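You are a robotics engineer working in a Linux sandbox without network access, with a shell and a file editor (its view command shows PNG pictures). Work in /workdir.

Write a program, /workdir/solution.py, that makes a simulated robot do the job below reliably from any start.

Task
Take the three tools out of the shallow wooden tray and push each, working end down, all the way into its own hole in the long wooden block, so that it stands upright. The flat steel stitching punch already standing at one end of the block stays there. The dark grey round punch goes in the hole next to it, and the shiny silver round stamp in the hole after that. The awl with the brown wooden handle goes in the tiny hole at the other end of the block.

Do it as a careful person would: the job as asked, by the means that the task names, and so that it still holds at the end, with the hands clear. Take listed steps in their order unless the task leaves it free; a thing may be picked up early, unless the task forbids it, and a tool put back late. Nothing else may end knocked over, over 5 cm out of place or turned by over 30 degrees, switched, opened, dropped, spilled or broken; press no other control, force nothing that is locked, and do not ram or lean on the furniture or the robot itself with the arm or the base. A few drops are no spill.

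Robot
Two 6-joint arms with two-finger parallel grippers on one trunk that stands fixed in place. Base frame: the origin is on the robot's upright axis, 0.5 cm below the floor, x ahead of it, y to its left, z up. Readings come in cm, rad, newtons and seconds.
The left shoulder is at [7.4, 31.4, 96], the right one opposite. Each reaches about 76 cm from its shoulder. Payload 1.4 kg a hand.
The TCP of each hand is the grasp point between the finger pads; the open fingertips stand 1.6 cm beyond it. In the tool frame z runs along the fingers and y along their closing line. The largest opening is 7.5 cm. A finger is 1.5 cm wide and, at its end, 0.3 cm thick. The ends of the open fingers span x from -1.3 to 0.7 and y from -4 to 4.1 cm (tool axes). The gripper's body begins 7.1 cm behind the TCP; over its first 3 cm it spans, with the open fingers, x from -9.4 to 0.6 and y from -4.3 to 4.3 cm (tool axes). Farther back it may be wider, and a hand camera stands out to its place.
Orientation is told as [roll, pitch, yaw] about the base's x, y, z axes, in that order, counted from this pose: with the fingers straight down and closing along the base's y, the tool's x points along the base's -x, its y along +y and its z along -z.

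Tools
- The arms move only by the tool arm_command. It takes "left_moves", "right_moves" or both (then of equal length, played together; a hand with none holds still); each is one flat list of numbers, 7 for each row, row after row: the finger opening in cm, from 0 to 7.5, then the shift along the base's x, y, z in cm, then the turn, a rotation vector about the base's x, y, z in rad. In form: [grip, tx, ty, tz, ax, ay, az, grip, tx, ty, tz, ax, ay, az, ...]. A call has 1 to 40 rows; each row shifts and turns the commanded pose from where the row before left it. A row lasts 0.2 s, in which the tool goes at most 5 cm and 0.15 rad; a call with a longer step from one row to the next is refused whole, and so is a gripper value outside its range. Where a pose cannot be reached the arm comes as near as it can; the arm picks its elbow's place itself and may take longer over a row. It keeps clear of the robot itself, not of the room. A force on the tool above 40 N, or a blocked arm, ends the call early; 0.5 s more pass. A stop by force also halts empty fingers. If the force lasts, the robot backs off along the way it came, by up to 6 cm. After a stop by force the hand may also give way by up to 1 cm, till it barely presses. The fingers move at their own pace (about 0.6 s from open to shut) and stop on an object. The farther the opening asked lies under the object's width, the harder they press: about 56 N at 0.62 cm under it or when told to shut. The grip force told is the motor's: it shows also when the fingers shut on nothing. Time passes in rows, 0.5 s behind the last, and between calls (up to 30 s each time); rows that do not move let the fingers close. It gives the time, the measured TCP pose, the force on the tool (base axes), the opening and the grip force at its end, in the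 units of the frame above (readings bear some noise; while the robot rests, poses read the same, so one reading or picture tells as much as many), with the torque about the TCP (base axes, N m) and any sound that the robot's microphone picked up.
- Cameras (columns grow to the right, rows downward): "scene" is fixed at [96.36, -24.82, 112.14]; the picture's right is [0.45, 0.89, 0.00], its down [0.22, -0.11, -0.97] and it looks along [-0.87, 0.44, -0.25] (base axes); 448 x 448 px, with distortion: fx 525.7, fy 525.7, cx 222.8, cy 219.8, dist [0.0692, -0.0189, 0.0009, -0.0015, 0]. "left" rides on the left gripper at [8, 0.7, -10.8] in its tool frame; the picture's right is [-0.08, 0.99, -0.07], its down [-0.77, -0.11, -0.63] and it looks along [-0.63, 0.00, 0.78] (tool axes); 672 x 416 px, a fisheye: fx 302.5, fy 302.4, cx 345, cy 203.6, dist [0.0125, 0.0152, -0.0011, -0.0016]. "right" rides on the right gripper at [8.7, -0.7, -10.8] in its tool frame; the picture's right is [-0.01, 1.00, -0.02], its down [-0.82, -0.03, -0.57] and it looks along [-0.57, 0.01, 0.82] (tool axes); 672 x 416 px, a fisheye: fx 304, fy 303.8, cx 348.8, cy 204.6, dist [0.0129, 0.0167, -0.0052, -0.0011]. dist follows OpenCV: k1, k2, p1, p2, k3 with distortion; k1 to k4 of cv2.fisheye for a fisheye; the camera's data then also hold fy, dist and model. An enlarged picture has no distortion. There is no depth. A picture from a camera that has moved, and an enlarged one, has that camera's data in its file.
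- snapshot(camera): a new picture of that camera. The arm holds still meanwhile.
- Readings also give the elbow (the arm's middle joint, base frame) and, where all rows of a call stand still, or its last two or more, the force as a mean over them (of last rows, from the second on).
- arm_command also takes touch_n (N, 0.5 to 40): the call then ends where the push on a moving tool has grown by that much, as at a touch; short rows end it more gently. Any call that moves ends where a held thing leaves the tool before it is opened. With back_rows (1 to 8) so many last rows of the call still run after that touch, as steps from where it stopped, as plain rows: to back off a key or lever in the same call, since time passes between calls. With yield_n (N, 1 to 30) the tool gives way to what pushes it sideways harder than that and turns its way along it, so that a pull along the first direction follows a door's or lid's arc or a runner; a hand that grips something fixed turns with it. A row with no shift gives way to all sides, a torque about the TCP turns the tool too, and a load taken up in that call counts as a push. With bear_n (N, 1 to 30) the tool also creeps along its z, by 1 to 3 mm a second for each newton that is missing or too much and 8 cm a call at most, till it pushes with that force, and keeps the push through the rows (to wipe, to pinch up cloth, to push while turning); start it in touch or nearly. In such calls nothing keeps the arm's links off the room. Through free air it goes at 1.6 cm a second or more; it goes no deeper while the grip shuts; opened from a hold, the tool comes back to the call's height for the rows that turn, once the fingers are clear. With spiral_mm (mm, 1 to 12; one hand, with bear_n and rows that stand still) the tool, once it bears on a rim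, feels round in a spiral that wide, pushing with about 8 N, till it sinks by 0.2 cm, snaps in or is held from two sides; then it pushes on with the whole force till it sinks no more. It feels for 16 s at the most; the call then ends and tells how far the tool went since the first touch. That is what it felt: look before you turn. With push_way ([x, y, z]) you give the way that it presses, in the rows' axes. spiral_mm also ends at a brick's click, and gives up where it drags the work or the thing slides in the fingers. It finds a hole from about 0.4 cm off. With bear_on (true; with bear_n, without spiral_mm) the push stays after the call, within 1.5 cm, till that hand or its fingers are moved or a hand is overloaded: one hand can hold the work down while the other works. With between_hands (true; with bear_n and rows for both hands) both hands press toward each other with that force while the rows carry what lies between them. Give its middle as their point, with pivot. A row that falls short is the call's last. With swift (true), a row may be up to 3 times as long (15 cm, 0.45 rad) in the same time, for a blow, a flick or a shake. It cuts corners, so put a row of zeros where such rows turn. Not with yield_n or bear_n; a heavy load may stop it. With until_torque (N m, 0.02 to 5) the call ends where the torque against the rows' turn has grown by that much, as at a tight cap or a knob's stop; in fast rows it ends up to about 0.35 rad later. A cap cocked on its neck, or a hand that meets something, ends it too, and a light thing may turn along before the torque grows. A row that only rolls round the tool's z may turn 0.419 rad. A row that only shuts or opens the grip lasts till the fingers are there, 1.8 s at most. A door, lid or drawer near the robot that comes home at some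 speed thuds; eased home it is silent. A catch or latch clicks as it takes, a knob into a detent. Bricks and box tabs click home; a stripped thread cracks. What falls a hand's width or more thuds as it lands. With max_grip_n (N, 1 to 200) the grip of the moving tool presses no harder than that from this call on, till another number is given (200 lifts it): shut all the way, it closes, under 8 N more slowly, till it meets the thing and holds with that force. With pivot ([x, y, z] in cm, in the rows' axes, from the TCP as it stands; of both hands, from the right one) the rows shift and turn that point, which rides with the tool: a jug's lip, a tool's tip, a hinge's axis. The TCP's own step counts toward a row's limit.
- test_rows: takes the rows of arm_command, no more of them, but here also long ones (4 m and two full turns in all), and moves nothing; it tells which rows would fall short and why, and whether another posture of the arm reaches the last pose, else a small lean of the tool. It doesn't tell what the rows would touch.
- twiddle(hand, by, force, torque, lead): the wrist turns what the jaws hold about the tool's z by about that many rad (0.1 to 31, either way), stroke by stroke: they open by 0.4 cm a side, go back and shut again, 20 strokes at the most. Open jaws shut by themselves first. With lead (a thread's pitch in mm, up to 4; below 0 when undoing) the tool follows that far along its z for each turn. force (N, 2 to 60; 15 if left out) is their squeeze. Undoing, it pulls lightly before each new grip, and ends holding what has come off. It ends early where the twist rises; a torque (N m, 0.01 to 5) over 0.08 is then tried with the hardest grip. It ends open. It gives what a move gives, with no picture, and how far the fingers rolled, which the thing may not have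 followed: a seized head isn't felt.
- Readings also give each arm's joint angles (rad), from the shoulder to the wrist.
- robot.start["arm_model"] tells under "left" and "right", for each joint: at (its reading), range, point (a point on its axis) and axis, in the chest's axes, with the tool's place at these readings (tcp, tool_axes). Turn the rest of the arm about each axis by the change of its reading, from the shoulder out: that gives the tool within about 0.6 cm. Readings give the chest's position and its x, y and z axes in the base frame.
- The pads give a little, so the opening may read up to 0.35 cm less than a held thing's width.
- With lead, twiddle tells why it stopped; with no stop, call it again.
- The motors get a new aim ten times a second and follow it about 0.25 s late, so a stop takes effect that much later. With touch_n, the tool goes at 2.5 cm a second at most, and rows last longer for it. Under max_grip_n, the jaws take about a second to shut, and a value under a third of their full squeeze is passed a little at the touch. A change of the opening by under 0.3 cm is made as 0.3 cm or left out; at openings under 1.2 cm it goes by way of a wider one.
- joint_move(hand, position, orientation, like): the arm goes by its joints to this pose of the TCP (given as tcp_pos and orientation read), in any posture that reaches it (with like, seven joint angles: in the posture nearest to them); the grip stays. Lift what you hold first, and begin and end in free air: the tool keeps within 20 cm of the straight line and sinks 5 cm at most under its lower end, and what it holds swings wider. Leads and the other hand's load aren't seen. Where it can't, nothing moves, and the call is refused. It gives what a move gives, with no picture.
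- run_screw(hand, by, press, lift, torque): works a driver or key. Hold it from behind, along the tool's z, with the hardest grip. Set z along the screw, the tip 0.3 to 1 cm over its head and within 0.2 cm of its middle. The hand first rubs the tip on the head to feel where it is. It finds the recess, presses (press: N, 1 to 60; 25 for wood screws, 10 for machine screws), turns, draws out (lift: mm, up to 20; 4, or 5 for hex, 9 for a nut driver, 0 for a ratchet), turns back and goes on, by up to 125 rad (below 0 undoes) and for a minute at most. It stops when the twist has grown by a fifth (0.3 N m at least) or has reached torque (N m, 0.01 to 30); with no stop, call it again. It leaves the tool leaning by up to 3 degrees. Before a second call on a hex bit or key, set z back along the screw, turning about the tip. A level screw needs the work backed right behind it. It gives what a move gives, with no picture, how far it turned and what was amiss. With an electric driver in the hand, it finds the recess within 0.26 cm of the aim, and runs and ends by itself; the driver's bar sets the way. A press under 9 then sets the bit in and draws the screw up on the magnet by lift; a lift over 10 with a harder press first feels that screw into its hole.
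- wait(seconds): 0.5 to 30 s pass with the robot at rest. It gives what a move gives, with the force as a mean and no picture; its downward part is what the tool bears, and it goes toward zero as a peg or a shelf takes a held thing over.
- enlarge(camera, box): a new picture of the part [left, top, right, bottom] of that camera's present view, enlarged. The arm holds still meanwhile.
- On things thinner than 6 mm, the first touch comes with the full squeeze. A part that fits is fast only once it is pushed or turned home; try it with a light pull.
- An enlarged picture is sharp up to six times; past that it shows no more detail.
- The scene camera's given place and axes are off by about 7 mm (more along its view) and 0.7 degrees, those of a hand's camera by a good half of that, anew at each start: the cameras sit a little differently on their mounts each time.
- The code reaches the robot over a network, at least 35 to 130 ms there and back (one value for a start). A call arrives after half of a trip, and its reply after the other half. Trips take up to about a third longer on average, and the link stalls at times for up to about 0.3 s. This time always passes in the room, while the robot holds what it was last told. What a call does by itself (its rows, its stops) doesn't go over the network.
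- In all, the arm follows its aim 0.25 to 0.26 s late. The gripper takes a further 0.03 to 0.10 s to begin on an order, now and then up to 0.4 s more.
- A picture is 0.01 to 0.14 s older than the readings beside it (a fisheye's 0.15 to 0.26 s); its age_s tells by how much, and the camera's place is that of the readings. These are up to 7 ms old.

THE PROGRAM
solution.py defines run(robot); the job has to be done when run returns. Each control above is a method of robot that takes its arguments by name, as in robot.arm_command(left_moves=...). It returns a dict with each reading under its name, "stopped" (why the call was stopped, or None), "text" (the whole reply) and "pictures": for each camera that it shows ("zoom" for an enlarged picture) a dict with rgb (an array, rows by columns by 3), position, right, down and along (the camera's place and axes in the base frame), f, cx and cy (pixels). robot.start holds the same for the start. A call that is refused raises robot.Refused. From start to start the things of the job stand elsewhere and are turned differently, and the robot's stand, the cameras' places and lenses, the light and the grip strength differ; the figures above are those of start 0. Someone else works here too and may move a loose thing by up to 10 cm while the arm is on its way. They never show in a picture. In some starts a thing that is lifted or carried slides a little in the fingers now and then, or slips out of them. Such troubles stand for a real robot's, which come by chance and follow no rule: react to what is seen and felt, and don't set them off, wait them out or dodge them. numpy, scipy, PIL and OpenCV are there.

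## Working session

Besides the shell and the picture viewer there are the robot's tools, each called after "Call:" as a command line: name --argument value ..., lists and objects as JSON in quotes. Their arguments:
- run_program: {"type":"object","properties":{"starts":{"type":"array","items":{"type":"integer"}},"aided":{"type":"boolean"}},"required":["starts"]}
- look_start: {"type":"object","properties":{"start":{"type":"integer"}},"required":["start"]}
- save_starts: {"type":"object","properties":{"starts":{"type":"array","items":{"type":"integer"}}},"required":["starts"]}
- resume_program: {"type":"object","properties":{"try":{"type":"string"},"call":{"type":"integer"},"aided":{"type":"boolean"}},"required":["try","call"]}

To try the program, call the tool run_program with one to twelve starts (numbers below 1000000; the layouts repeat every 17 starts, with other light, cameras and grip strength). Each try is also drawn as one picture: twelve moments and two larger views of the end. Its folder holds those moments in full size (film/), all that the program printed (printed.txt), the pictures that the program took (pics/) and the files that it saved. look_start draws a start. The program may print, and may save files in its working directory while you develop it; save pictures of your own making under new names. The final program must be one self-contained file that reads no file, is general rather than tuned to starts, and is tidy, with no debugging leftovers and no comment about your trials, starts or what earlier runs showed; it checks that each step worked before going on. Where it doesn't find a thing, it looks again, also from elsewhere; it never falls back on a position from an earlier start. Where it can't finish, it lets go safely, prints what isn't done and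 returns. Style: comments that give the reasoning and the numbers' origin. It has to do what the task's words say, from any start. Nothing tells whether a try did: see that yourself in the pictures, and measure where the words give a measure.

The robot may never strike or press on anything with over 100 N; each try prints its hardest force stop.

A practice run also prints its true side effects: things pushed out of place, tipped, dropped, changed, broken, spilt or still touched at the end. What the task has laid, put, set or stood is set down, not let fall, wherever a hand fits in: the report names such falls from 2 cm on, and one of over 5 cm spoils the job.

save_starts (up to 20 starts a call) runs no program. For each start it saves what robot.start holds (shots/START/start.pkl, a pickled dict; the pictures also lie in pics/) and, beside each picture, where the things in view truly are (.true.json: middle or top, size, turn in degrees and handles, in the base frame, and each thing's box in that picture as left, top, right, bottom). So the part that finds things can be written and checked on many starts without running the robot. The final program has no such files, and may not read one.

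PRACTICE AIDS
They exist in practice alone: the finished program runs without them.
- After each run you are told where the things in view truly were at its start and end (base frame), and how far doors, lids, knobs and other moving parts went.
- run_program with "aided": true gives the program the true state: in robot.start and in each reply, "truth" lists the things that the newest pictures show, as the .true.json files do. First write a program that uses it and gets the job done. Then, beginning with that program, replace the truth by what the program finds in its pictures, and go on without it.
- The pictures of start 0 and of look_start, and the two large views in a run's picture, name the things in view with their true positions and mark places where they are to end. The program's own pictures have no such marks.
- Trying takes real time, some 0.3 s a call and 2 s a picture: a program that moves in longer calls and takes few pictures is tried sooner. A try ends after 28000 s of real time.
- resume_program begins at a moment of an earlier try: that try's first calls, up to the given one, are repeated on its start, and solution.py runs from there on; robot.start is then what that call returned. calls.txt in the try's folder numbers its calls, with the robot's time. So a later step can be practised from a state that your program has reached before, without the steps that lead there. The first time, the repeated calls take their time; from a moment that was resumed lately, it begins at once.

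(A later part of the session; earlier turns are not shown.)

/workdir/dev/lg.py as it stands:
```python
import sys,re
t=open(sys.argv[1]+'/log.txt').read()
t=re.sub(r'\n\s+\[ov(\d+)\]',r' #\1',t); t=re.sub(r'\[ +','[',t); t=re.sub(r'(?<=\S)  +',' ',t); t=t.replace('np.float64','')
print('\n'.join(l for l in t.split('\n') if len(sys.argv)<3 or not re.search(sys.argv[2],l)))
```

View /workdir/dev/m.png

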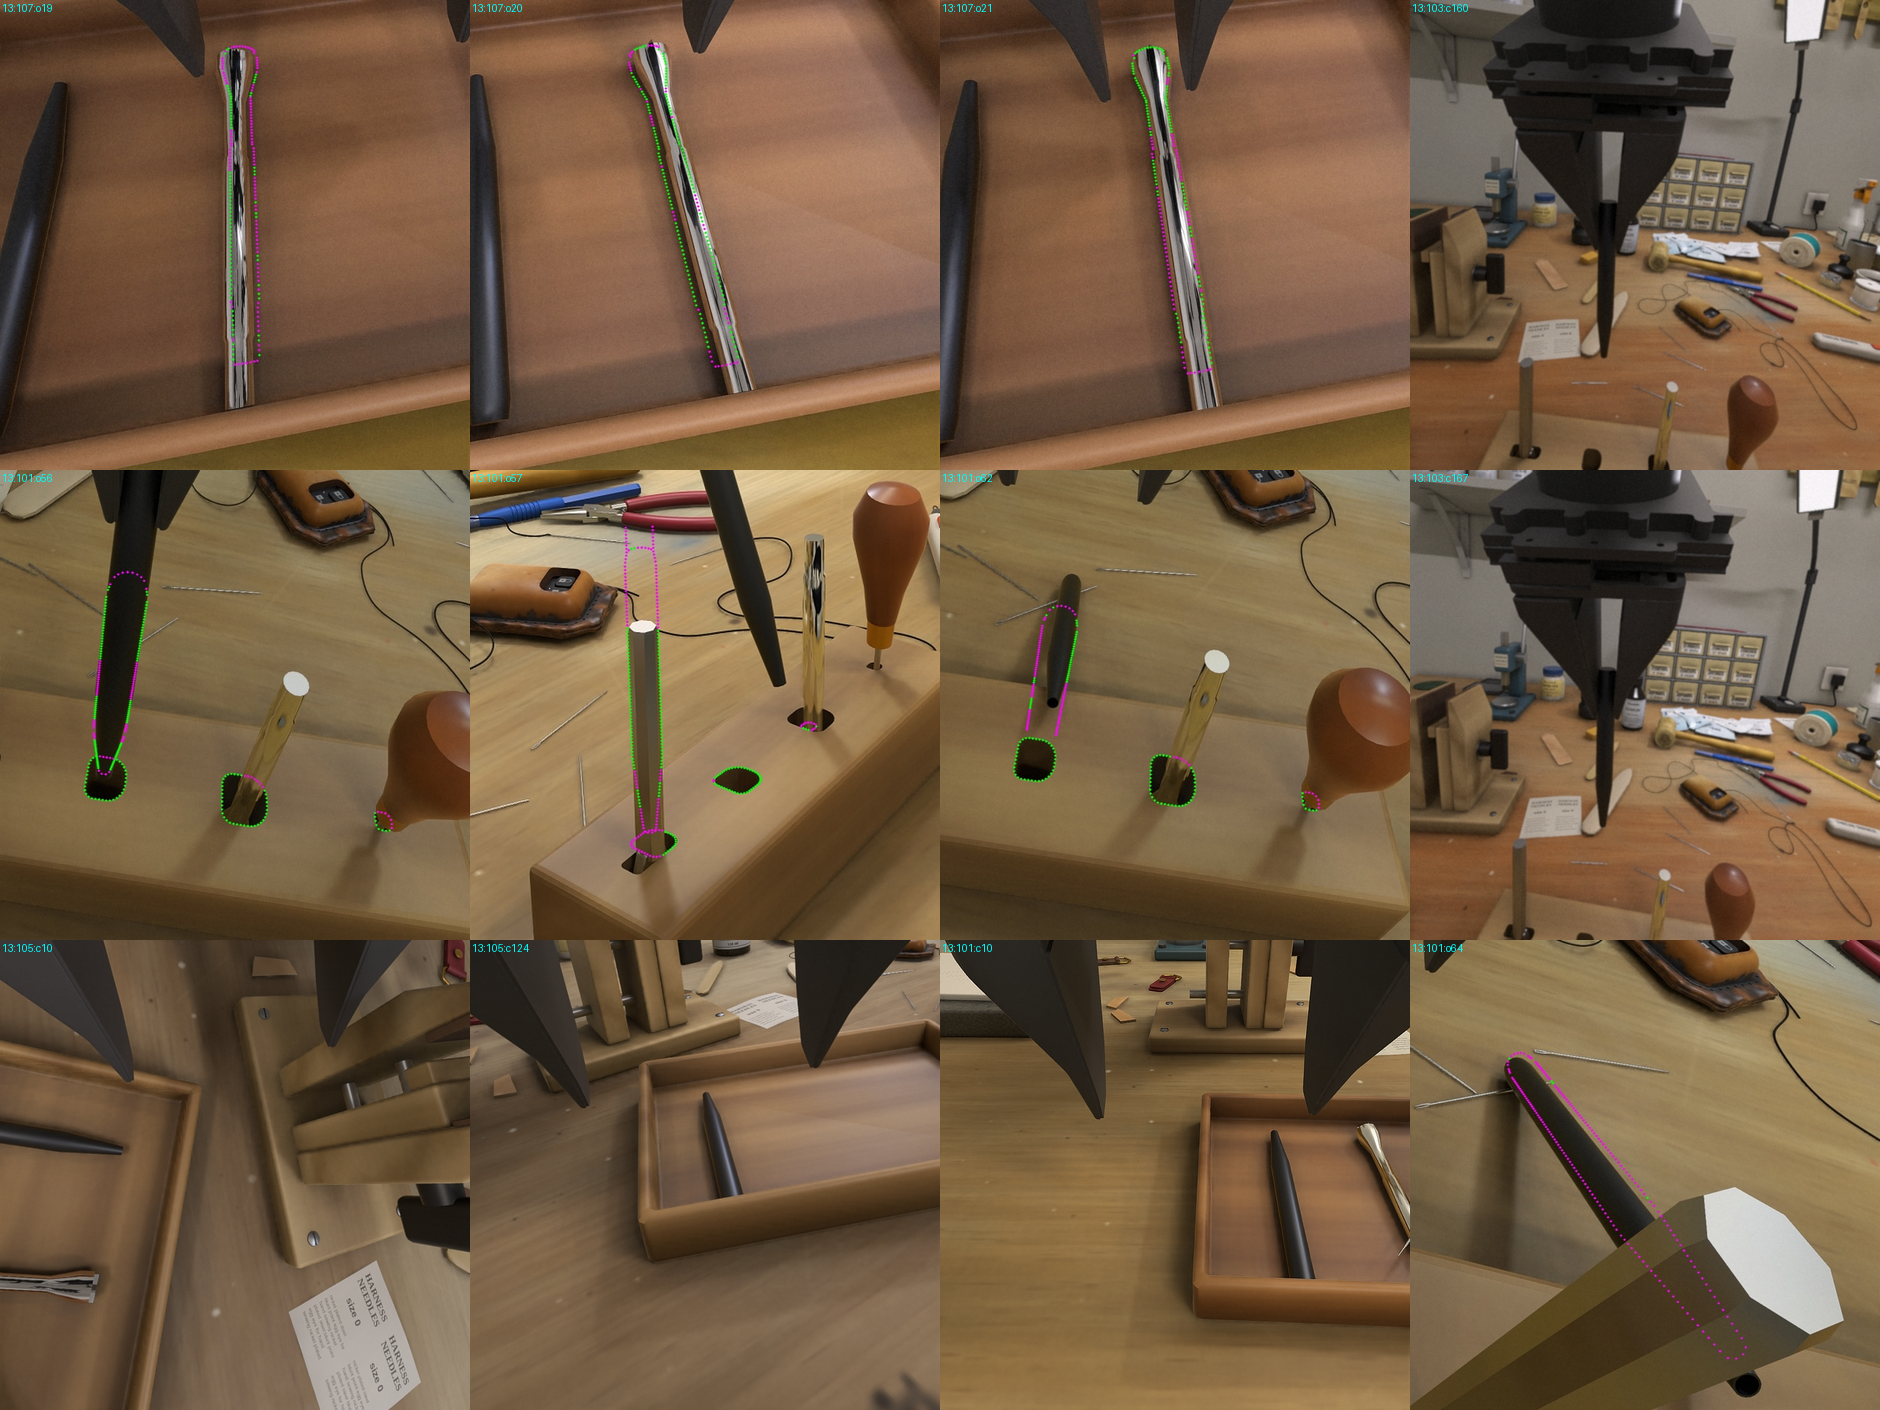

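```bash
cd /workdir && python dev/lg.py runs/013_start107 'travel|  block' | sed -n '/= round stamp/,/= round punch/p' | grep -E 'sight|steer' | sed -e 's/moved.*//' | cut -c1-110 | head -34; python dev/lg.py runs/013_start101 'travel|steer' | sed -n '/= round punch/,/TROUBLE 152/p' | cut -c1-200 | tail -15; for s in 101 105; do python dev/lg.py runs/013_start$s 'travel' | grep -m4 'colour awl'; done; cat runs/01[0-3]*/log.txt | grep 'colour awl' | awk '{printf "%s ",$3}'
```

```text
sight [-0.1 0.11 3.77] [0.01 0.03 1. ] [0.72, 0.87] 
  steer 0.8 [0.04 -0.41 -2.97] err [0.11 -0.24 0.25] [-0.9, 0.6, 1.3]
sight [0.07 -0.35 1.05] [0.01 0.01 1. ] [0.76, 0.85] 
  steer 0.8 [-0.07 0.35 -0.25] err [0.15 -0.19 -0.16] [3.9, 1.1, 0.1]
sight [0.15 -0.14 0.6 ] [0. 0. 1.] [0.79, 0.85] 
  steer 0.8 [-0.15 0.14 0.2 ] err [-0.15 0.14 -0.16] [7.8, 4.2, -0.2]
sight [-0.14 0.16 0.65] [0. 0. 1.] [0.63, 0.83] 
  steer 0.8 [0.14 -0.16 0.15] err [-0.04 0.18 -0.1 ] [-3.1, -0.7, -0.9]
sight [-0.11 0.15 0.73] [0. 0. 1.] [0.74, 0.83] 
  steer -1.2 [0.11 -0.15 -1.93] err [0.01 -0.38 1.18] [5.3, 2.3, 6.0]
sight [0.1 -0.5 -0.01] [-0. 0.02 1. ] [0.75, 0.86] 
  steer 0.8 [-0.1 0.5 0.81] err [-0.06 0.01 -0.24] [0.6, 0.1, -2.9]
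sight [-0.1 0.08 0.5 ] [-0. 0.01 1. ] [0.78, 0.84] 
  steer -1.2 [0.1 -0.08 -1.7 ] err [0.04 -0.25 1.11] [2.3, 0.7, 4.4]
sight [0.07 -0.43 -0.01] [-0.01 0.02 1. ] [0.76, 0.87] 
  steer 0.8 [-0.07 0.43 0.81] err [0.01 -0.16 0.28] [1.7, -0.2, -1.4]
sight [-0.02 -0.17 0.99] [-0.01 0.03 1. ] [0.72, 0.82] 
  steer -1.2 [0.09 -0.09 -2.19] err [0. -0.16 1.07] [-4.2, -1.4, 1.6]
sight [0.13 -0.39 -0.01] [-0.01 0.02 1. ] [0.76, 0.87] 
  steer 0.8 [-0.13 0.39 0.81] err [0.09 -0.3 0.35] [3.3, 2.3, -2.8]
sight [0.13 -0.41 1.03] [-0.01 0.04 1. ] [0.75, 0.83] 
  steer 0.8 [-0.02 0.08 -0.23] err [-0. 0. 0.35] [-4.6, -2.1, -2.5]
sight [-0.07 -0.02 1.22] [0. -0. 1.] [0.72, 0.85] 
  steer -1.2 [0.07 0.02 -2.42] err [0.04 -0.32 1.18] [1.8, 1.2, 3.1]
sight [0.08 -0.49 -0.02] [-0. 0.01 1. ] [0.76, 0.86] 
  steer 0.8 [-0.08 0.49 0.82] err [-0.01 0.11 -0.07] [6.0, 2.1, -1.0]
sight [-0.14 0.1 0.68] [-0. 0.01 1. ] [0.63, 0.84] 
  steer -1.2 [0.14 -0.1 -1.88] err [0.02 -0.05 0.67] [0.6, -0.7, 1.7]
sight [0.02 -0.11 -0.46] [-0. 0.02 1. ] [0.75, 0.82] 
  steer 0.8 [-0.02 0.11 1.26] err [-0.06 -0.22 0.24] [-0.9, -0.3, -3.2]
sight [0.07 -0.24 0.95] [-0.01 0.03 1. ] [0.74, 0.83] 
  steer -1.2 [-0. -0.01 -2.15] err [0.07 -0.17 1.08] [0.1, -0.8, 3.9]
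sight [0.13 -0.38 -0.02] [-0.01 0.03 1. ] [0.74, 0.87] 
sight [-0.14 -0.31 3.53] [0. 0.02 1. ] [0.72, 0.84] 
measure [(0.6)] [44. 4.45 98.65] [-1.86 -3.15 -1.22] [-0.85 -0.27 0.46] [2.13 -0.95 -1.47] #040 #041
glance 0.78 [-0.25 0.25 -0.38] [0.21 -0.01 -0.14] #042
  take right 0.9 [5.0, -1.0, 0.0] [-2.6, -3.9, 0.4]
  insertion right 0.3 0.0 8.77
block? [46.73 -25.55 84.71] 0.83 [48.16 -24.16 84.65] [-0.05 -0.06 1. ]
  observer (50, 30, 40)
    block right 0.92
    block left 0.63
sight [-0.8 -0.91 2.29] [0.07 0.1 0.99] [0.82, 0.51] moved [-0.08 -1.18 -1.08] #043 #044
    block right 0.88
    block left 0.57
sight [0.09 -0.09 1.04] [-0.01 0.01 1. ] [0.73, 0.56] moved [0.02 0.06 0.11] #045 #046
    block right 0.86
    block left 0.48 #047
TROUBLE 152 281.3 the block is no longer where it was seen
    colour awl 0.5 0.88 0.63 [46.62 7.51 81.96] [1. 0.02 0.01]
    colour awl 0.78 0.6 1.34 [46.78 -6.52 81.83] [0.65 -0.76 0.06]
    colour awl 0.71 0.5 1.45 [44.71 -5.49 83.1 ] [0.62 -0.78 -0.06]
    colour awl 0.6 0.84 1.33 [62.45 3.84 81.77] [-0.01 -1. -0.02]
    colour awl 0.72 0.72 1.21 [49.01 -3.15 81.75] [0.08 -1. 0. ]
    colour awl 0.86 0.78 1.53 [49.36 -3.55 81.76] [0.05 -1. 0.04]
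0.71 0.67 0.81 0.77 0.7 0.84 0.71 0.65 0.72 0.77 0.72 0.85 0.5 0.78 0.71 0.57 0.51 0.6 0.72 0.86 0.78 0.72 0.65 0.85 0.75 0.78 
```

```bash
cd /workdir && ls . src dev && wc -l src/* dev/rec.py && cat dev/build.sh && cat src/a_head.py src/b_things.py
```

```text
.:
dev
old
pics
runs
shots
solution.py
src
start0

dev:
base0.py
build.sh
e1.py
e2.py
e3.py
e4.py
e5.py
e6.py
feas.py
fing0.py
fing1.py
holes0.py
j1.py
kin0.py
lg.py
lib.py
m.png
m_left.png
m_right.png
m_scene.png
mont.py
prof0.py
rec.py
st.py
summ.py
t1.py
t2.py
t3.py
t4.py
t5.out
t5.py
t6.py
t7.py

src:
a_head.py
b_things.py
c_vision.py
d_arm.py
e_job.py
  100 src/a_head.py
  135 src/b_things.py
  304 src/c_vision.py
  231 src/d_arm.py
  572 src/e_job.py
   39 dev/rec.py
 1381 total
cd /workdir && cat src/[a-y]_*.py dev/rec.py > solution.py && python -c "import ast;ast.parse(open('solution.py').read())" && wc -l solution.py
"""Stand the awl, the stamp and the round punch in their holes of the tool block.

The wrists cannot turn a lying tool upright in one grasp, and one arm seldom
reaches both tray and block. So one hand lifts a tool near its middle, the other
takes it over at its rear end and lowers it into its hole, and the first watches
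from the side. The arms' readings are off by up to a centimetre and some degrees
while the holes leave 2 mm of play, so every fine move is made from what a hand's
own camera sees: known outlines are fitted to the edges in enlarged pictures.

Lengths are in cm, angles in rad. A pose is a pair (place, matrix of axes).
"""
import itertools

import cv2
import numpy as np
from scipy.spatial import cKDTree
from scipy.spatial.distance import cdist
from scipy.spatial.transform import Rotation

DEG = np.pi / 180
UP = np.array([0.0, 0.0, 1.0])


# ------------------------------------------------------------------ geometry

def unit(v):
    v = np.asarray(v, float)
    return v / (np.linalg.norm(v, axis=-1, keepdims=True) + 1e-12)


def rot(vector):
    return Rotation.from_rotvec(vector).as_matrix()


def rotvec(matrix):
    return Rotation.from_matrix(matrix).as_rotvec()


def heading(angle):
    return np.array([np.cos(angle), np.sin(angle), 0.0])


def azimuth(v):
    return np.arctan2(v[..., 1], v[..., 0])


def across(v, axis):
    """The part of v at right angles to the unit vector axis."""
    return v - (v @ axis) * axis


def turn_between(a, b):
    """Rotation vector of the shortest turn from direction a to direction b."""
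    normal = np.cross(a, b)
    return unit(normal) * np.arctan2(np.linalg.norm(normal), a @ b)


def frame(x, z):
    """Axes with this x, and z as near to the given one as it can be."""
    x = unit(x)
    z = unit(across(z, x))
    return np.column_stack([x, np.cross(z, x), z])


def compose(a, b):
    """The pose b, given in the frame of a (which may be a stack of poses)."""
    return a[0] + a[1] @ b[0], a[1] @ b[1]


def inverse(a):
    return -a[1].T @ a[0], a[1].T


def placed(pose, points):
    return pose[0] + np.asarray(points, float) @ pose[1].T


def turned_about(pose, point, vector):
    turn = rot(vector)
    return point + turn @ (pose[0] - point), turn @ pose[1]


def shifted(pose, by):
    return pose[0] + by, pose[1]


def backed(pose, by):
    """The pose moved by a vector in its own axes."""
    return compose(pose, (np.asarray(by, float), np.eye(3)))


def balls(centres, radii):
    return np.column_stack([centres, np.broadcast_to(radii, len(centres))])


def gap_between(some, others):
    """The least distance between two sets of balls."""
    return (cdist(some[:, :3], others[:, :3]) - some[:, 3:] - others[:, 3]).min()


# -------------------------------------------------------------------- shapes
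# All shapes were measured in enlarged pictures. An outline is a list of points
# with their tangents, in the thing's own frame, as seen from the place `eye`.

def traced(lines, step):
    """An outline along these lines of corner points."""
    points, tangents = [], []
    for line in lines:
        way = np.r_[0, np.cumsum(np.linalg.norm(np.diff(line, axis=0), axis=1))]
        at = np.linspace(0, way[-1], max(10, int(way[-1] / step)), endpoint=False)
        here, ahead = (np.column_stack([np.interp(w, way, c) for c in line.T]) for w in (at, at + 0.01))
        points.append(here)
        tangents.append(unit(ahead - here))
    return np.vstack(points), np.vstack(tangents)


class Tool:
    """A round tool. Its frame has the origin at the working end, x to the rear."""

    signed = False      # it may be lighter or darker than what lies behind it

    def __init__(self, name, hole, profile, rims, front_grip, rear_grip):
        self.name, self.hole = name, hole
        self.stations, self.radii = np.array(profile, float).T
        self.length = self.stations[-1]
        self.rims = rims
        self.front_grip, self.rear_grip = front_grip, rear_grip

    def radius(self, station):
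        return np.interp(station, self.stations, self.radii)

    def at(self, pose, station):
        return pose[0] + np.multiply.outer(station, pose[1][:, 0])

    def middle(self, pose):
        return self.at(pose, self.length / 2)

    def ends(self, pose):
        return self.at(pose, [0, self.length])

    def reversed(self, pose):
        return self.at(pose, self.length), pose[1] * [-1, -1, 1]

    def balls(self, pose):
        stations = np.linspace(0, self.length - 0.5, 12)
        return balls(self.at(pose, stations), self.radius(stations))

    def outline(self, eye, step, part=None):
        first, last = part or (0.0, self.length)
        s = np.arange(first + step / 2, last, step)
        r = self.radius(s)
        slope = (self.radius(s + 1e-3) - self.radius(s - 1e-3)) / 2e-3
        away = max(np.hypot(eye[1], eye[2]), 1e-6)
        axis = np.array([1.0, 0, 0])
        near = np.array([0, eye[1], eye[2]]) / away
        side = np.cross(axis, near)
        # On the outline the surface's normal is at right angles to the line of sight.
        cos = (r + slope * (eye[0] - s)) / away
        seen = np.abs(cos) < 0.9
        s, r, slope, cos = (a[seen, None] for a in (s, r, slope, cos))
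        points, tangents = [], []
        for sign in (-1, 1):
            out = cos * near + sign * np.sqrt(1 - cos ** 2) * side
            points.append(s * axis + r * out)
            tangents.append(axis + slope * out)
        # Of a rim, the far half is outline where its face shows, else the near half.
        for station, radius, faces in self.rims:
            if first <= station <= last:
                half = -near if (eye[0] - station) * faces > 0 else near
                a = np.linspace(-1, 1, max(3, int(2.5 * radius / step)))[:, None]
                points.append(station * axis + radius * (np.cos(a) * half + np.sin(a) * side))
                tangents.append(np.cos(a) * side - np.sin(a) * half)
        return np.vstack(points), np.vstack(tangents)


# Profiles are (distance from the working end, radius); rims add the way they face.
AWL = Tool("awl", 0,
           [(0, .025), (4.39, .095), (4.4, .49), (5.5, .54), (5.55, .56), (7, .8), (9.25, 1.4),
            (10.3, 1.44), (11.3, 1.0), (11.5, .35)],
           [(0, .025, -1), (4.4, .49, -1), (4.4, .49, 1), (11.3, 1.0, 1)], 5.1, 9.7)
STAMP = Tool("round stamp", 1,
             [(0, .55), (.18, .55), (.19, .65), (.8, .65), (2, .35), (4, .35), (4.1, .4), (9, .4),
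              (9.1, .35), (10.5, .35)],
             [(.19, .65, -1), (10.5, .35, 1)], 3.5, 8.9)
PUNCH = Tool("round punch", 2,
             [(0, .21), (2.75, .5), (9.6, .5), (10, .43)],
             [(0, .21, -1), (10, .43, 1)], 3.5, 8.7)
TOOLS = (AWL, STAMP, PUNCH)


class Block:
    """The openings in the block's top. Its frame has the origin in the middle of
    that face, x toward the stitching punch and z up."""

    signed = True       # an opening is always darker than the wood around it
    SIZE = np.array([20.0, 5.5, 4.0])
    DEPTH = 3.2
    # Place along x, length, width, corner radii at the -x and the +x side.
    HOLES = [(-7.2, .55, .55, .23, .13), (-2.4, 1.55, 1.55, .66, .38),
             (2.4, 1.35, 1.35, .58, .33), (7.2, 2.0, 1.05, .42, .3)]
    # The last one is turned like the stitching punch in it: it only tells the ends apart.
    EXACT = (0, 1, 2)
    PLACES = np.array([(hole[0], 0, 0) for hole in HOLES])

    def outline(self, eye, step, part=None):
        a = np.linspace(0, 2 * np.pi, 97) + 0.01
        out = np.column_stack([np.cos(a), np.sin(a), 0 * a])
        rings = []
        for index in part:
            x, length, width, *radii = self.HOLES[index]
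            r = np.where(out[:, :1] < 0, *radii)
            rings.append([x, 0, 0] + np.sign(out) * ([length / 2, width / 2, 0] - r) + r * out)
        return traced(rings, step)


BLOCK = Block()


class Fingers:
    """The wide open fingers as their own camera sees them, in the tool frame."""

    signed = True       # black plastic
    # Along the outer front edge, over the tip and back along the inner rear edge;
    # y counts from the pad.
    EDGE = np.array([(.55, .92, -1.8), (.55, .63, -.9), (.55, .33, 1.2), (.5, .21, 1.56), (.5, .05, 1.56),
                     (.3, .02, 1.6), (-.5, .02, 1.6), (-2.1, .05, .1)])

    def __init__(self, gap):
        self.gap = gap

    def outline(self, eye, step, part=None):
        edge = self.EDGE + [0, self.gap / 2, 0]
        return traced([edge, edge[::-1] * [1, -1, 1]], step)
```

```bash
cd /workdir && cat src/c_vision.py
```

```text
# -------------------------------------------------------------------- vision

class View:
    """An enlarged picture (so without distortion) with its camera and its edges."""

    def __init__(self, picture, shift=0.0):
        self.rgb = np.asarray(picture["rgb"], np.float32)
        self.eye = np.asarray(picture["position"], float) + shift
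        self.axes = frame(picture["right"], np.asarray(picture["along"], float))
        self.f = picture["f"]
        self.centre = np.array([picture["cx"], picture["cy"]])
        self.size = np.array(self.rgb.shape[1::-1])
        self._find_edges()

    def _find_edges(self):
        """Colour edges to a fraction of a pixel. Their weight levels off at a few
        times the picture's own grain: the outline of the mirror-like stamp against
        wood is faint, and has to count as much as the highlights inside it."""
        smooth = cv2.GaussianBlur(self.rgb, (0, 0), 0.8)
        gx, gy = (cv2.Scharr(smooth, cv2.CV_32F, *d) / 32 for d in ((1, 0), (0, 1)))
        xx, yy, xy = (gx * gx).sum(2), (gy * gy).sum(2), (gx * gy).sum(2)
        size = np.sqrt((xx + yy + np.hypot(xx - yy, 2 * xy)) / 2)
        angle = np.arctan2(*(cv2.GaussianBlur(a, (0, 0), 0.8) for a in (2 * xy, xx - yy))) / 2
        nx, ny = np.cos(angle), np.sin(angle)
        v, u = np.indices(size.shape, np.float32)
        before, after = (cv2.remap(size, u + k * nx, v + k * ny, cv2.INTER_LINEAR) for k in (-1, 1))
        grain = max(np.percentile(size, 35), 0.5)
        # Sharpening leaves a faint echo beside each strong edge; drop those.
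        strongest = cv2.dilate(size, np.ones((5, 5), np.uint8))
        ridge = (size >= before) & (size > after) & (size > 2.5 * grain) & (size > 0.2 * strongest)
        size, before, after = size[ridge], before[ridge], after[ridge]
        normal = np.column_stack([nx[ridge], ny[ridge]])
        offset = (after - before) / (2 * (2 * size - before - after))
        lighter = gx[ridge].sum(1) * normal[:, 0] + gy[ridge].sum(1) * normal[:, 1]
        self.edges = np.column_stack([u[ridge], v[ridge]]) + normal * offset[:, None]
        self.normals = np.where(lighter[:, None] < 0, -normal, normal)   # dark to light
        self.weights = size ** 2 / (size ** 2 + (4 * grain) ** 2)
        self.tree = cKDTree(self.edges)

    def pixels(self, points):
        local = (np.asarray(points, float) - self.eye) @ self.axes
        return self.centre + self.f * local[..., :2] / np.maximum(local[..., 2:], 0.1)

    def on_plane(self, pixels, plane):
        """Where these pixels' rays meet the xy plane of the pose `plane`, in its frame."""
        rays = np.column_stack([(pixels - self.centre) / self.f, np.ones(len(pixels))])
        rays = rays @ self.axes.T @ plane[1]
        eye = placed(inverse(plane), self.eye)
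        far = -eye[2] / np.where(np.abs(rays[:, 2:]) < 1e-6, 1e-6, rays[:, 2:])
        return eye[:2] + rays[:, :2] * np.where(far > 0, far, 1e4)

    def inside(self, pixels):
        return np.all((pixels > 2) & (pixels < self.size - 3), axis=-1)

    def colours(self, points):
        u, v = np.clip(self.pixels(points).round(), 0, self.size - 1).astype(int).T
        return self.rgb[v, u]

    def drawn(self, pose, points, tangents):
        """An outline's pixels and its normals in the picture."""
        pixels = self.pixels(placed(pose, points))
        way = unit(self.pixels(placed(pose, points + 0.01 * tangents)) - pixels)
        return pixels, np.column_stack([-way[:, 1], way[:, 0]])

    def outline(self, shape, pose, step, part):
        return shape.outline(placed(inverse(pose), self.eye), step, part)

    def pull(self, pixels, normals, blur, signed):
        """For each outline point: how far along its normal the best edge near it
        lies (pixels), and how well that edge backs it (0 to 1)."""
        far, near = self.tree.query(pixels, k=10, distance_upper_bound=2.5 * blur + 1)
        found = np.isfinite(far)
        near = np.where(found, near, 0)
        offset = np.einsum("nki,ni->nk", self.edges[near] - pixels[:, None], normals)
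        agree = np.einsum("nki,ni->nk", self.normals[near], normals)
        agree = np.clip(((agree if signed else np.abs(agree)) - 0.85) / 0.12, 0, 1)
        backing = found * agree * self.weights[near] * np.exp(-0.5 * (offset / blur) ** 2)
        best = np.arange(len(pixels)), backing.argmax(1)
        return offset[best], backing[best]

    def support(self, shape, pose, part=None):
        """The share of an outline that has an edge within about a pixel."""
        drawn = self.drawn(pose, *self.outline(shape, pose, 0.08, part))
        return float(self.pull(*drawn, 1.2, shape.signed)[1].mean())


class Chart:
    """A view's edges, cast on a plane and sorted by direction, so that an outline
    can be tried at all shifts within `reach` of the plane's origin at once."""

    WAYS = 24

    def __init__(self, view, plane, reach, margin, cell, signed):
        self.view, self.plane, self.cell = view, plane, cell
        self.ways = self.WAYS if signed else self.WAYS // 2
        self.reach = np.ceil(np.broadcast_to(reach, 2) / cell).astype(int)
        self.margin = int(margin / cell)
        size = 2 * (self.reach + self.margin) + 1
        places, ways = self._cast(view.edges, view.normals)
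        cells = (places / cell).round().astype(int) + size // 2
        on = np.all((cells >= 0) & (cells < size), axis=1)
        cells, ways, weights = cells[on], ways[on], view.weights[on]
        maps = np.zeros((self.ways, *size), np.float32)
        for step in (-1, 0, 1):
            way = ways.round() + step
            share = weights * np.clip(1.7 - np.abs(way - ways), 0, 1)
            np.maximum.at(maps, (way.astype(int) % self.ways, *cells.T), share)
        spread = np.ones((3, 3), np.uint8)
        for layer in maps:
            wide = cv2.dilate(layer, spread)
            layer[:] = np.maximum(np.maximum(layer, 0.9 * wide), 0.5 * cv2.dilate(wide, spread))
            layer -= 0.5 * cv2.blur(layer, (21, 21))    # clutter backs any outline a little
        self.windows = np.lib.stride_tricks.sliding_window_view(
            (100 * maps).astype(np.int8), 2 * self.reach + 1, axis=(1, 2))

    def _cast(self, pixels, normals):
        places = self.view.on_plane(pixels, self.plane)
        way = self.view.on_plane(pixels + normals[:, ::-1] * [0.5, -0.5], self.plane) - places
        return places, np.arctan2(way[:, 1], way[:, 0]) * self.WAYS / (2 * np.pi)

    def scores(self, shape, pose, part=None, scale=1.0):
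        """How well the shape's outline is backed at each shift from this pose."""
        outline = self.view.outline(shape, pose, 3 * self.cell, part)
        places, ways = self._cast(*self.view.drawn(pose, *outline))
        cells = np.clip((scale * places / self.cell).round().astype(int) + self.margin, 0, 2 * self.margin)
        hits = self.windows[ways.round().astype(int) % self.ways, cells[:, 0], cells[:, 1]]
        return hits.sum(0, dtype=np.int16).astype(np.float32) / (100 * len(hits))

    def peak(self, scores):
        """The best score and its shift in the base frame."""
        at = np.unravel_index(scores.argmax(), scores.shape)
        return float(scores[at]), self.plane[1][:, :2] @ ((np.array(at) - self.reach) * self.cell)


def fit(shape, pose, sights, slack=1.0, tilt=0.1, blurs=(3, 2, 2, 1.5, 1.5, 1, 1, 1)):
    """Draw a pose onto the edges of one or more views (Gauss-Newton).

    A sight is (view, link, part): link leads from the pose's frame to the view's.
    slack (cm) and tilt (rad) tell how far off the pose may be; they decide what the
    pictures leave open. Outline points count as good to a pixel: single ones are
    better, but their errors are not independent."""
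    prior = np.diag(1 / np.repeat([slack, tilt], 3) ** 2)
    moved, pivot = np.zeros(6), None
    for blur in blurs:
        matrix, vector = prior.copy(), -prior @ moved
        for view, link, part in sights:
            seen = compose(link, pose)
            points, tangents = view.outline(shape, seen, 0.08, part)
            pivot = points.mean(0) if pivot is None else pivot
            pixels, normals = view.drawn(seen, points, tangents)
            offset, backing = view.pull(pixels, normals, blur, shape.signed)
            # Pixels along the normal for each cm that a point moves, in the shape's axes.
            slope = np.column_stack([((view.pixels(placed(seen, points + 0.01 * e)) - pixels) * normals).sum(1)
                                     for e in np.eye(3)]) / 0.01
            rows = np.hstack([slope, np.cross(points - pivot, slope)])
            matrix += rows.T @ (rows * backing[:, None])
            vector += rows.T @ (offset * backing)
        step = np.linalg.solve(matrix, vector)
        moved += step
        turn = rot(step[3:])
        pose = compose(pose, (pivot + step[:3] - turn @ pivot, turn))
    return pose


SAME = (np.zeros(3), np.eye(3))


def seek(view, shape, pose, part, reach, swing, depth):
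    """The best backed pose near a guess: shifted across the line of sight by up to
    `reach`, turned about it by up to `swing`, and nearer or farther by up to `depth`."""
    points = placed(pose, view.outline(shape, pose, 0.3, part)[0])
    middle = (points.min(0) + points.max(0)) / 2
    size, distance = np.linalg.norm(points - middle, axis=1).max(), np.linalg.norm(view.eye - middle)
    toward = (view.eye - middle) / distance
    cell = max(2 * distance / view.f, reach / 50)
    chart = Chart(view, (middle, frame(across(view.axes[:, 0], toward), toward)), reach, 1.5 * size, cell, shape.signed)
    step = 2.5 * cell / size

    def steps(limit):
        return step * np.arange(-round(limit / step), round(limit / step) + 1)

    best = (-np.inf, pose)
    for angle, scale in itertools.product(steps(swing), 1 + steps(depth / distance)):
        turned = turned_about(pose, middle, angle * toward)
        score, shift = chart.peak(chart.scores(shape, turned, part, scale))
        if score > best[0]:
            best = score, (turned[0] - middle + view.eye + (middle + shift - view.eye) / scale, turned[1])
    return best[1]


def backing(tool, pose, sights):
    return np.mean([view.support(tool, compose(link, pose), part) for view, link, part in sights])


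def slid(tool, pose, sights, reach):
    """The best backed pose along the tool's own axis."""
    return max((backed(pose, [s, 0, 0]) for s in np.arange(-reach, reach + 0.01, 0.05)),
               key=lambda pose: backing(tool, pose, sights))


def locate(tool, pose, sights, reach, slide):
    """A tool's pose, up to `reach` beside a guess and `slide` along it.

    One view tells well only the plane through its camera and the tool's axis: a
    shaft's width is too poor a measure of its distance. So the guess is moved no
    more than it takes to lie in that plane; with two views, to where the planes
    meet. A second round sets the outline again, now that its size is right."""
    for reach, slide in ((reach, slide), (0.25, min(slide, 0.5))):
        normals, misses = [], []
        for view, link, part in sights:
            guess = compose(link, pose)
            seen = seek(view, tool, guess, part, reach, min(8 * reach, 16) * DEG, reach / 2)
            seen = fit(tool, seen, [(view, SAME, part)], 0.3, 0.05)
            normal = unit(np.cross(seen[0] - view.eye, seen[1][:, 0]))
            normals.append(normal @ guess[1][:, 1:])
            misses.append((view.eye - tool.ends(guess)) @ normal)
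        moves = np.linalg.lstsq(np.array(normals), np.array(misses), rcond=0.05)[0]
        tip, rear = tool.ends(pose) + (pose[1][:, 1:] @ moves).T
        pose = slid(tool, (tip, frame(rear - tip, pose[1][:, 2])), sights, slide)
    return pose


def sized(tool, pose, sights):
    """The merit and the pose at the distance that suits the tool's size in these
    views. Two views from one hand give the distance only to about half a centimetre,
    so that much costs little."""
    best = (-np.inf, pose)
    for farther in np.linspace(-1.2, 1.2, 13):
        poses = [slid(tool, shifted(pose, farther * unit(tool.middle(pose) - sight[0].eye)), [sight], 0.8)
                 for sight in sights]
        merit = np.mean([backing(tool, one, [sight]) for one, sight in zip(poses, sights)]) - 0.1 * farther ** 2
        if merit > best[0]:
            best = merit, (np.mean([one[0] for one in poses], axis=0), pose[1])
    return best


def looks_like(view, tool, pose):
    """Tell the tools from wooden things and from each other by colour. Against the
    wood beside it, steel has far more blue for its red, whatever the light."""
    s = np.linspace(6, 9.5, 15) if tool is AWL else np.linspace(1, 7.5, 25)
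    side = unit(np.cross(pose[1][:, 0], pose[0] - view.eye))
    middle = pose[0] + s[:, None] * pose[1][:, 0]
    width = tool.radius(s)[:, None] * side
    own = view.colours(np.vstack([middle + k * width for k in (-.6, -.3, 0, .3, .6)])) + 5
    beside = view.colours(np.vstack([middle + k * (width + 0.7 * side) for k in (-1, 1)])) + 5
    blue = np.median(own[:, 2] / own[:, 0]) / np.median(beside[:, 2] / beside[:, 0])
    light = np.percentile(own[:, 0], 70) / np.median(beside[:, 0])
    log('    colour', tool.name, view.support(tool, pose), blue, light, tool.at(pose, tool.length / 2), pose[1][:, 0])
    return blue < 1.0 if tool is AWL else blue > 1.25 and (light > 0.8) == (tool is STAMP)


def find_lying(view, tool, middle, reach, cell):
    """The best pose of a tool lying level within `reach` of this place of its middle."""
    chart = Chart(view, (middle, np.eye(3)), reach, 7.5, cell, False)
    found = []
    for angle in np.linspace(0, 2 * np.pi, int(14 / cell), endpoint=False):    # a cell and a bit at the ends
        pose = middle - tool.length / 2 * heading(angle), frame(heading(angle), UP)
        score, shift = chart.peak(chart.scores(tool, pose))
        found.append((score, (pose[0] + shift, pose[1])))
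    scores = np.array([score for score, _ in found])
    peaks = np.flatnonzero((scores >= np.roll(scores, 1)) & (scores >= np.roll(scores, -1)))
    fits = [fit(tool, found[i][1], [(view, SAME, None)], 0.2, 0.03, (4, 3, 3, 2, 2, 1.5, 1.5, 1, 1))
            for i in sorted(peaks, key=lambda i: -scores[i])[:6] if scores[i] > 0.25]
    for support, pose in sorted([(view.support(tool, pose), pose) for pose in fits], key=lambda f: -f[0]):
        if support > 0.5 and looks_like(view, tool, pose):
            return pose
    return None


def find_block(view, middle, reach, angles):
    """The block's pose and its support, sought within `reach` of this middle.

    Each opening is sought by itself; then the four are put together in a row, with
    some give, since the plane's height and tilt are only roughly known."""
    cell = max(0.04, np.max(reach) / 350)
    chart = Chart(view, (middle, np.eye(3)), np.asarray(reach) + 8.0, 1.5, cell, True)
    places = Block.PLACES[:, 0]
    give = np.ones((2 * int(0.22 / cell) + 1,) * 2, np.uint8)
    best = (-np.inf,)
    for group in np.array_split(angles, int(np.ptp(angles) / (30 * DEG)) + 1):
        axes = frame(heading(group.mean()), UP)
        maps = [chart.scores(BLOCK, (middle - x * axes[:, 0], axes), [i]) for i, x in enumerate(places)]
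        loose = [cv2.dilate(m, give)[::2, ::2] for m in maps]
        for angle, scale in itertools.product(group, np.arange(0.88, 1.13, 0.03)):
            steps = (scale * places[:, None] * heading(angle)[:2] / (2 * cell)).round().astype(int)
            total = sum(np.roll(m, -step, (0, 1)) for m, step in zip(loose, steps))
            at = np.unravel_index(total.argmax(), total.shape)
            if total[at] > best[0]:
                best = total[at], 2 * (steps + at), maps
    spots, trust = [], []
    for at, scores in zip(*best[1:]):
        near = np.zeros_like(scores)
        near[tuple(slice(max(k - len(give) // 2 - 1, 0), max(k + len(give) // 2 + 2, 0)) for k in at)] = 1
        score, shift = chart.peak(near * scores)
        spots.append(middle + shift)
        trust.append(max(score - 0.2, 1e-3))
    way, centre = np.polyfit(places, np.array(spots), 1, w=trust)
    # A row that seems too long is nearer than the plane.
    scale = np.clip(np.linalg.norm(way), 0.85, 1.15)
    pose = view.eye + (centre - view.eye) / scale, frame(heading(azimuth(way)), UP)
    pose = fit(BLOCK, pose, [(view, SAME, Block.EXACT)], blurs=(4, 3, 2, 1.5, 1, 1, 0.7, 0.7))
    return view.support(BLOCK, pose, Block.EXACT), pose
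```

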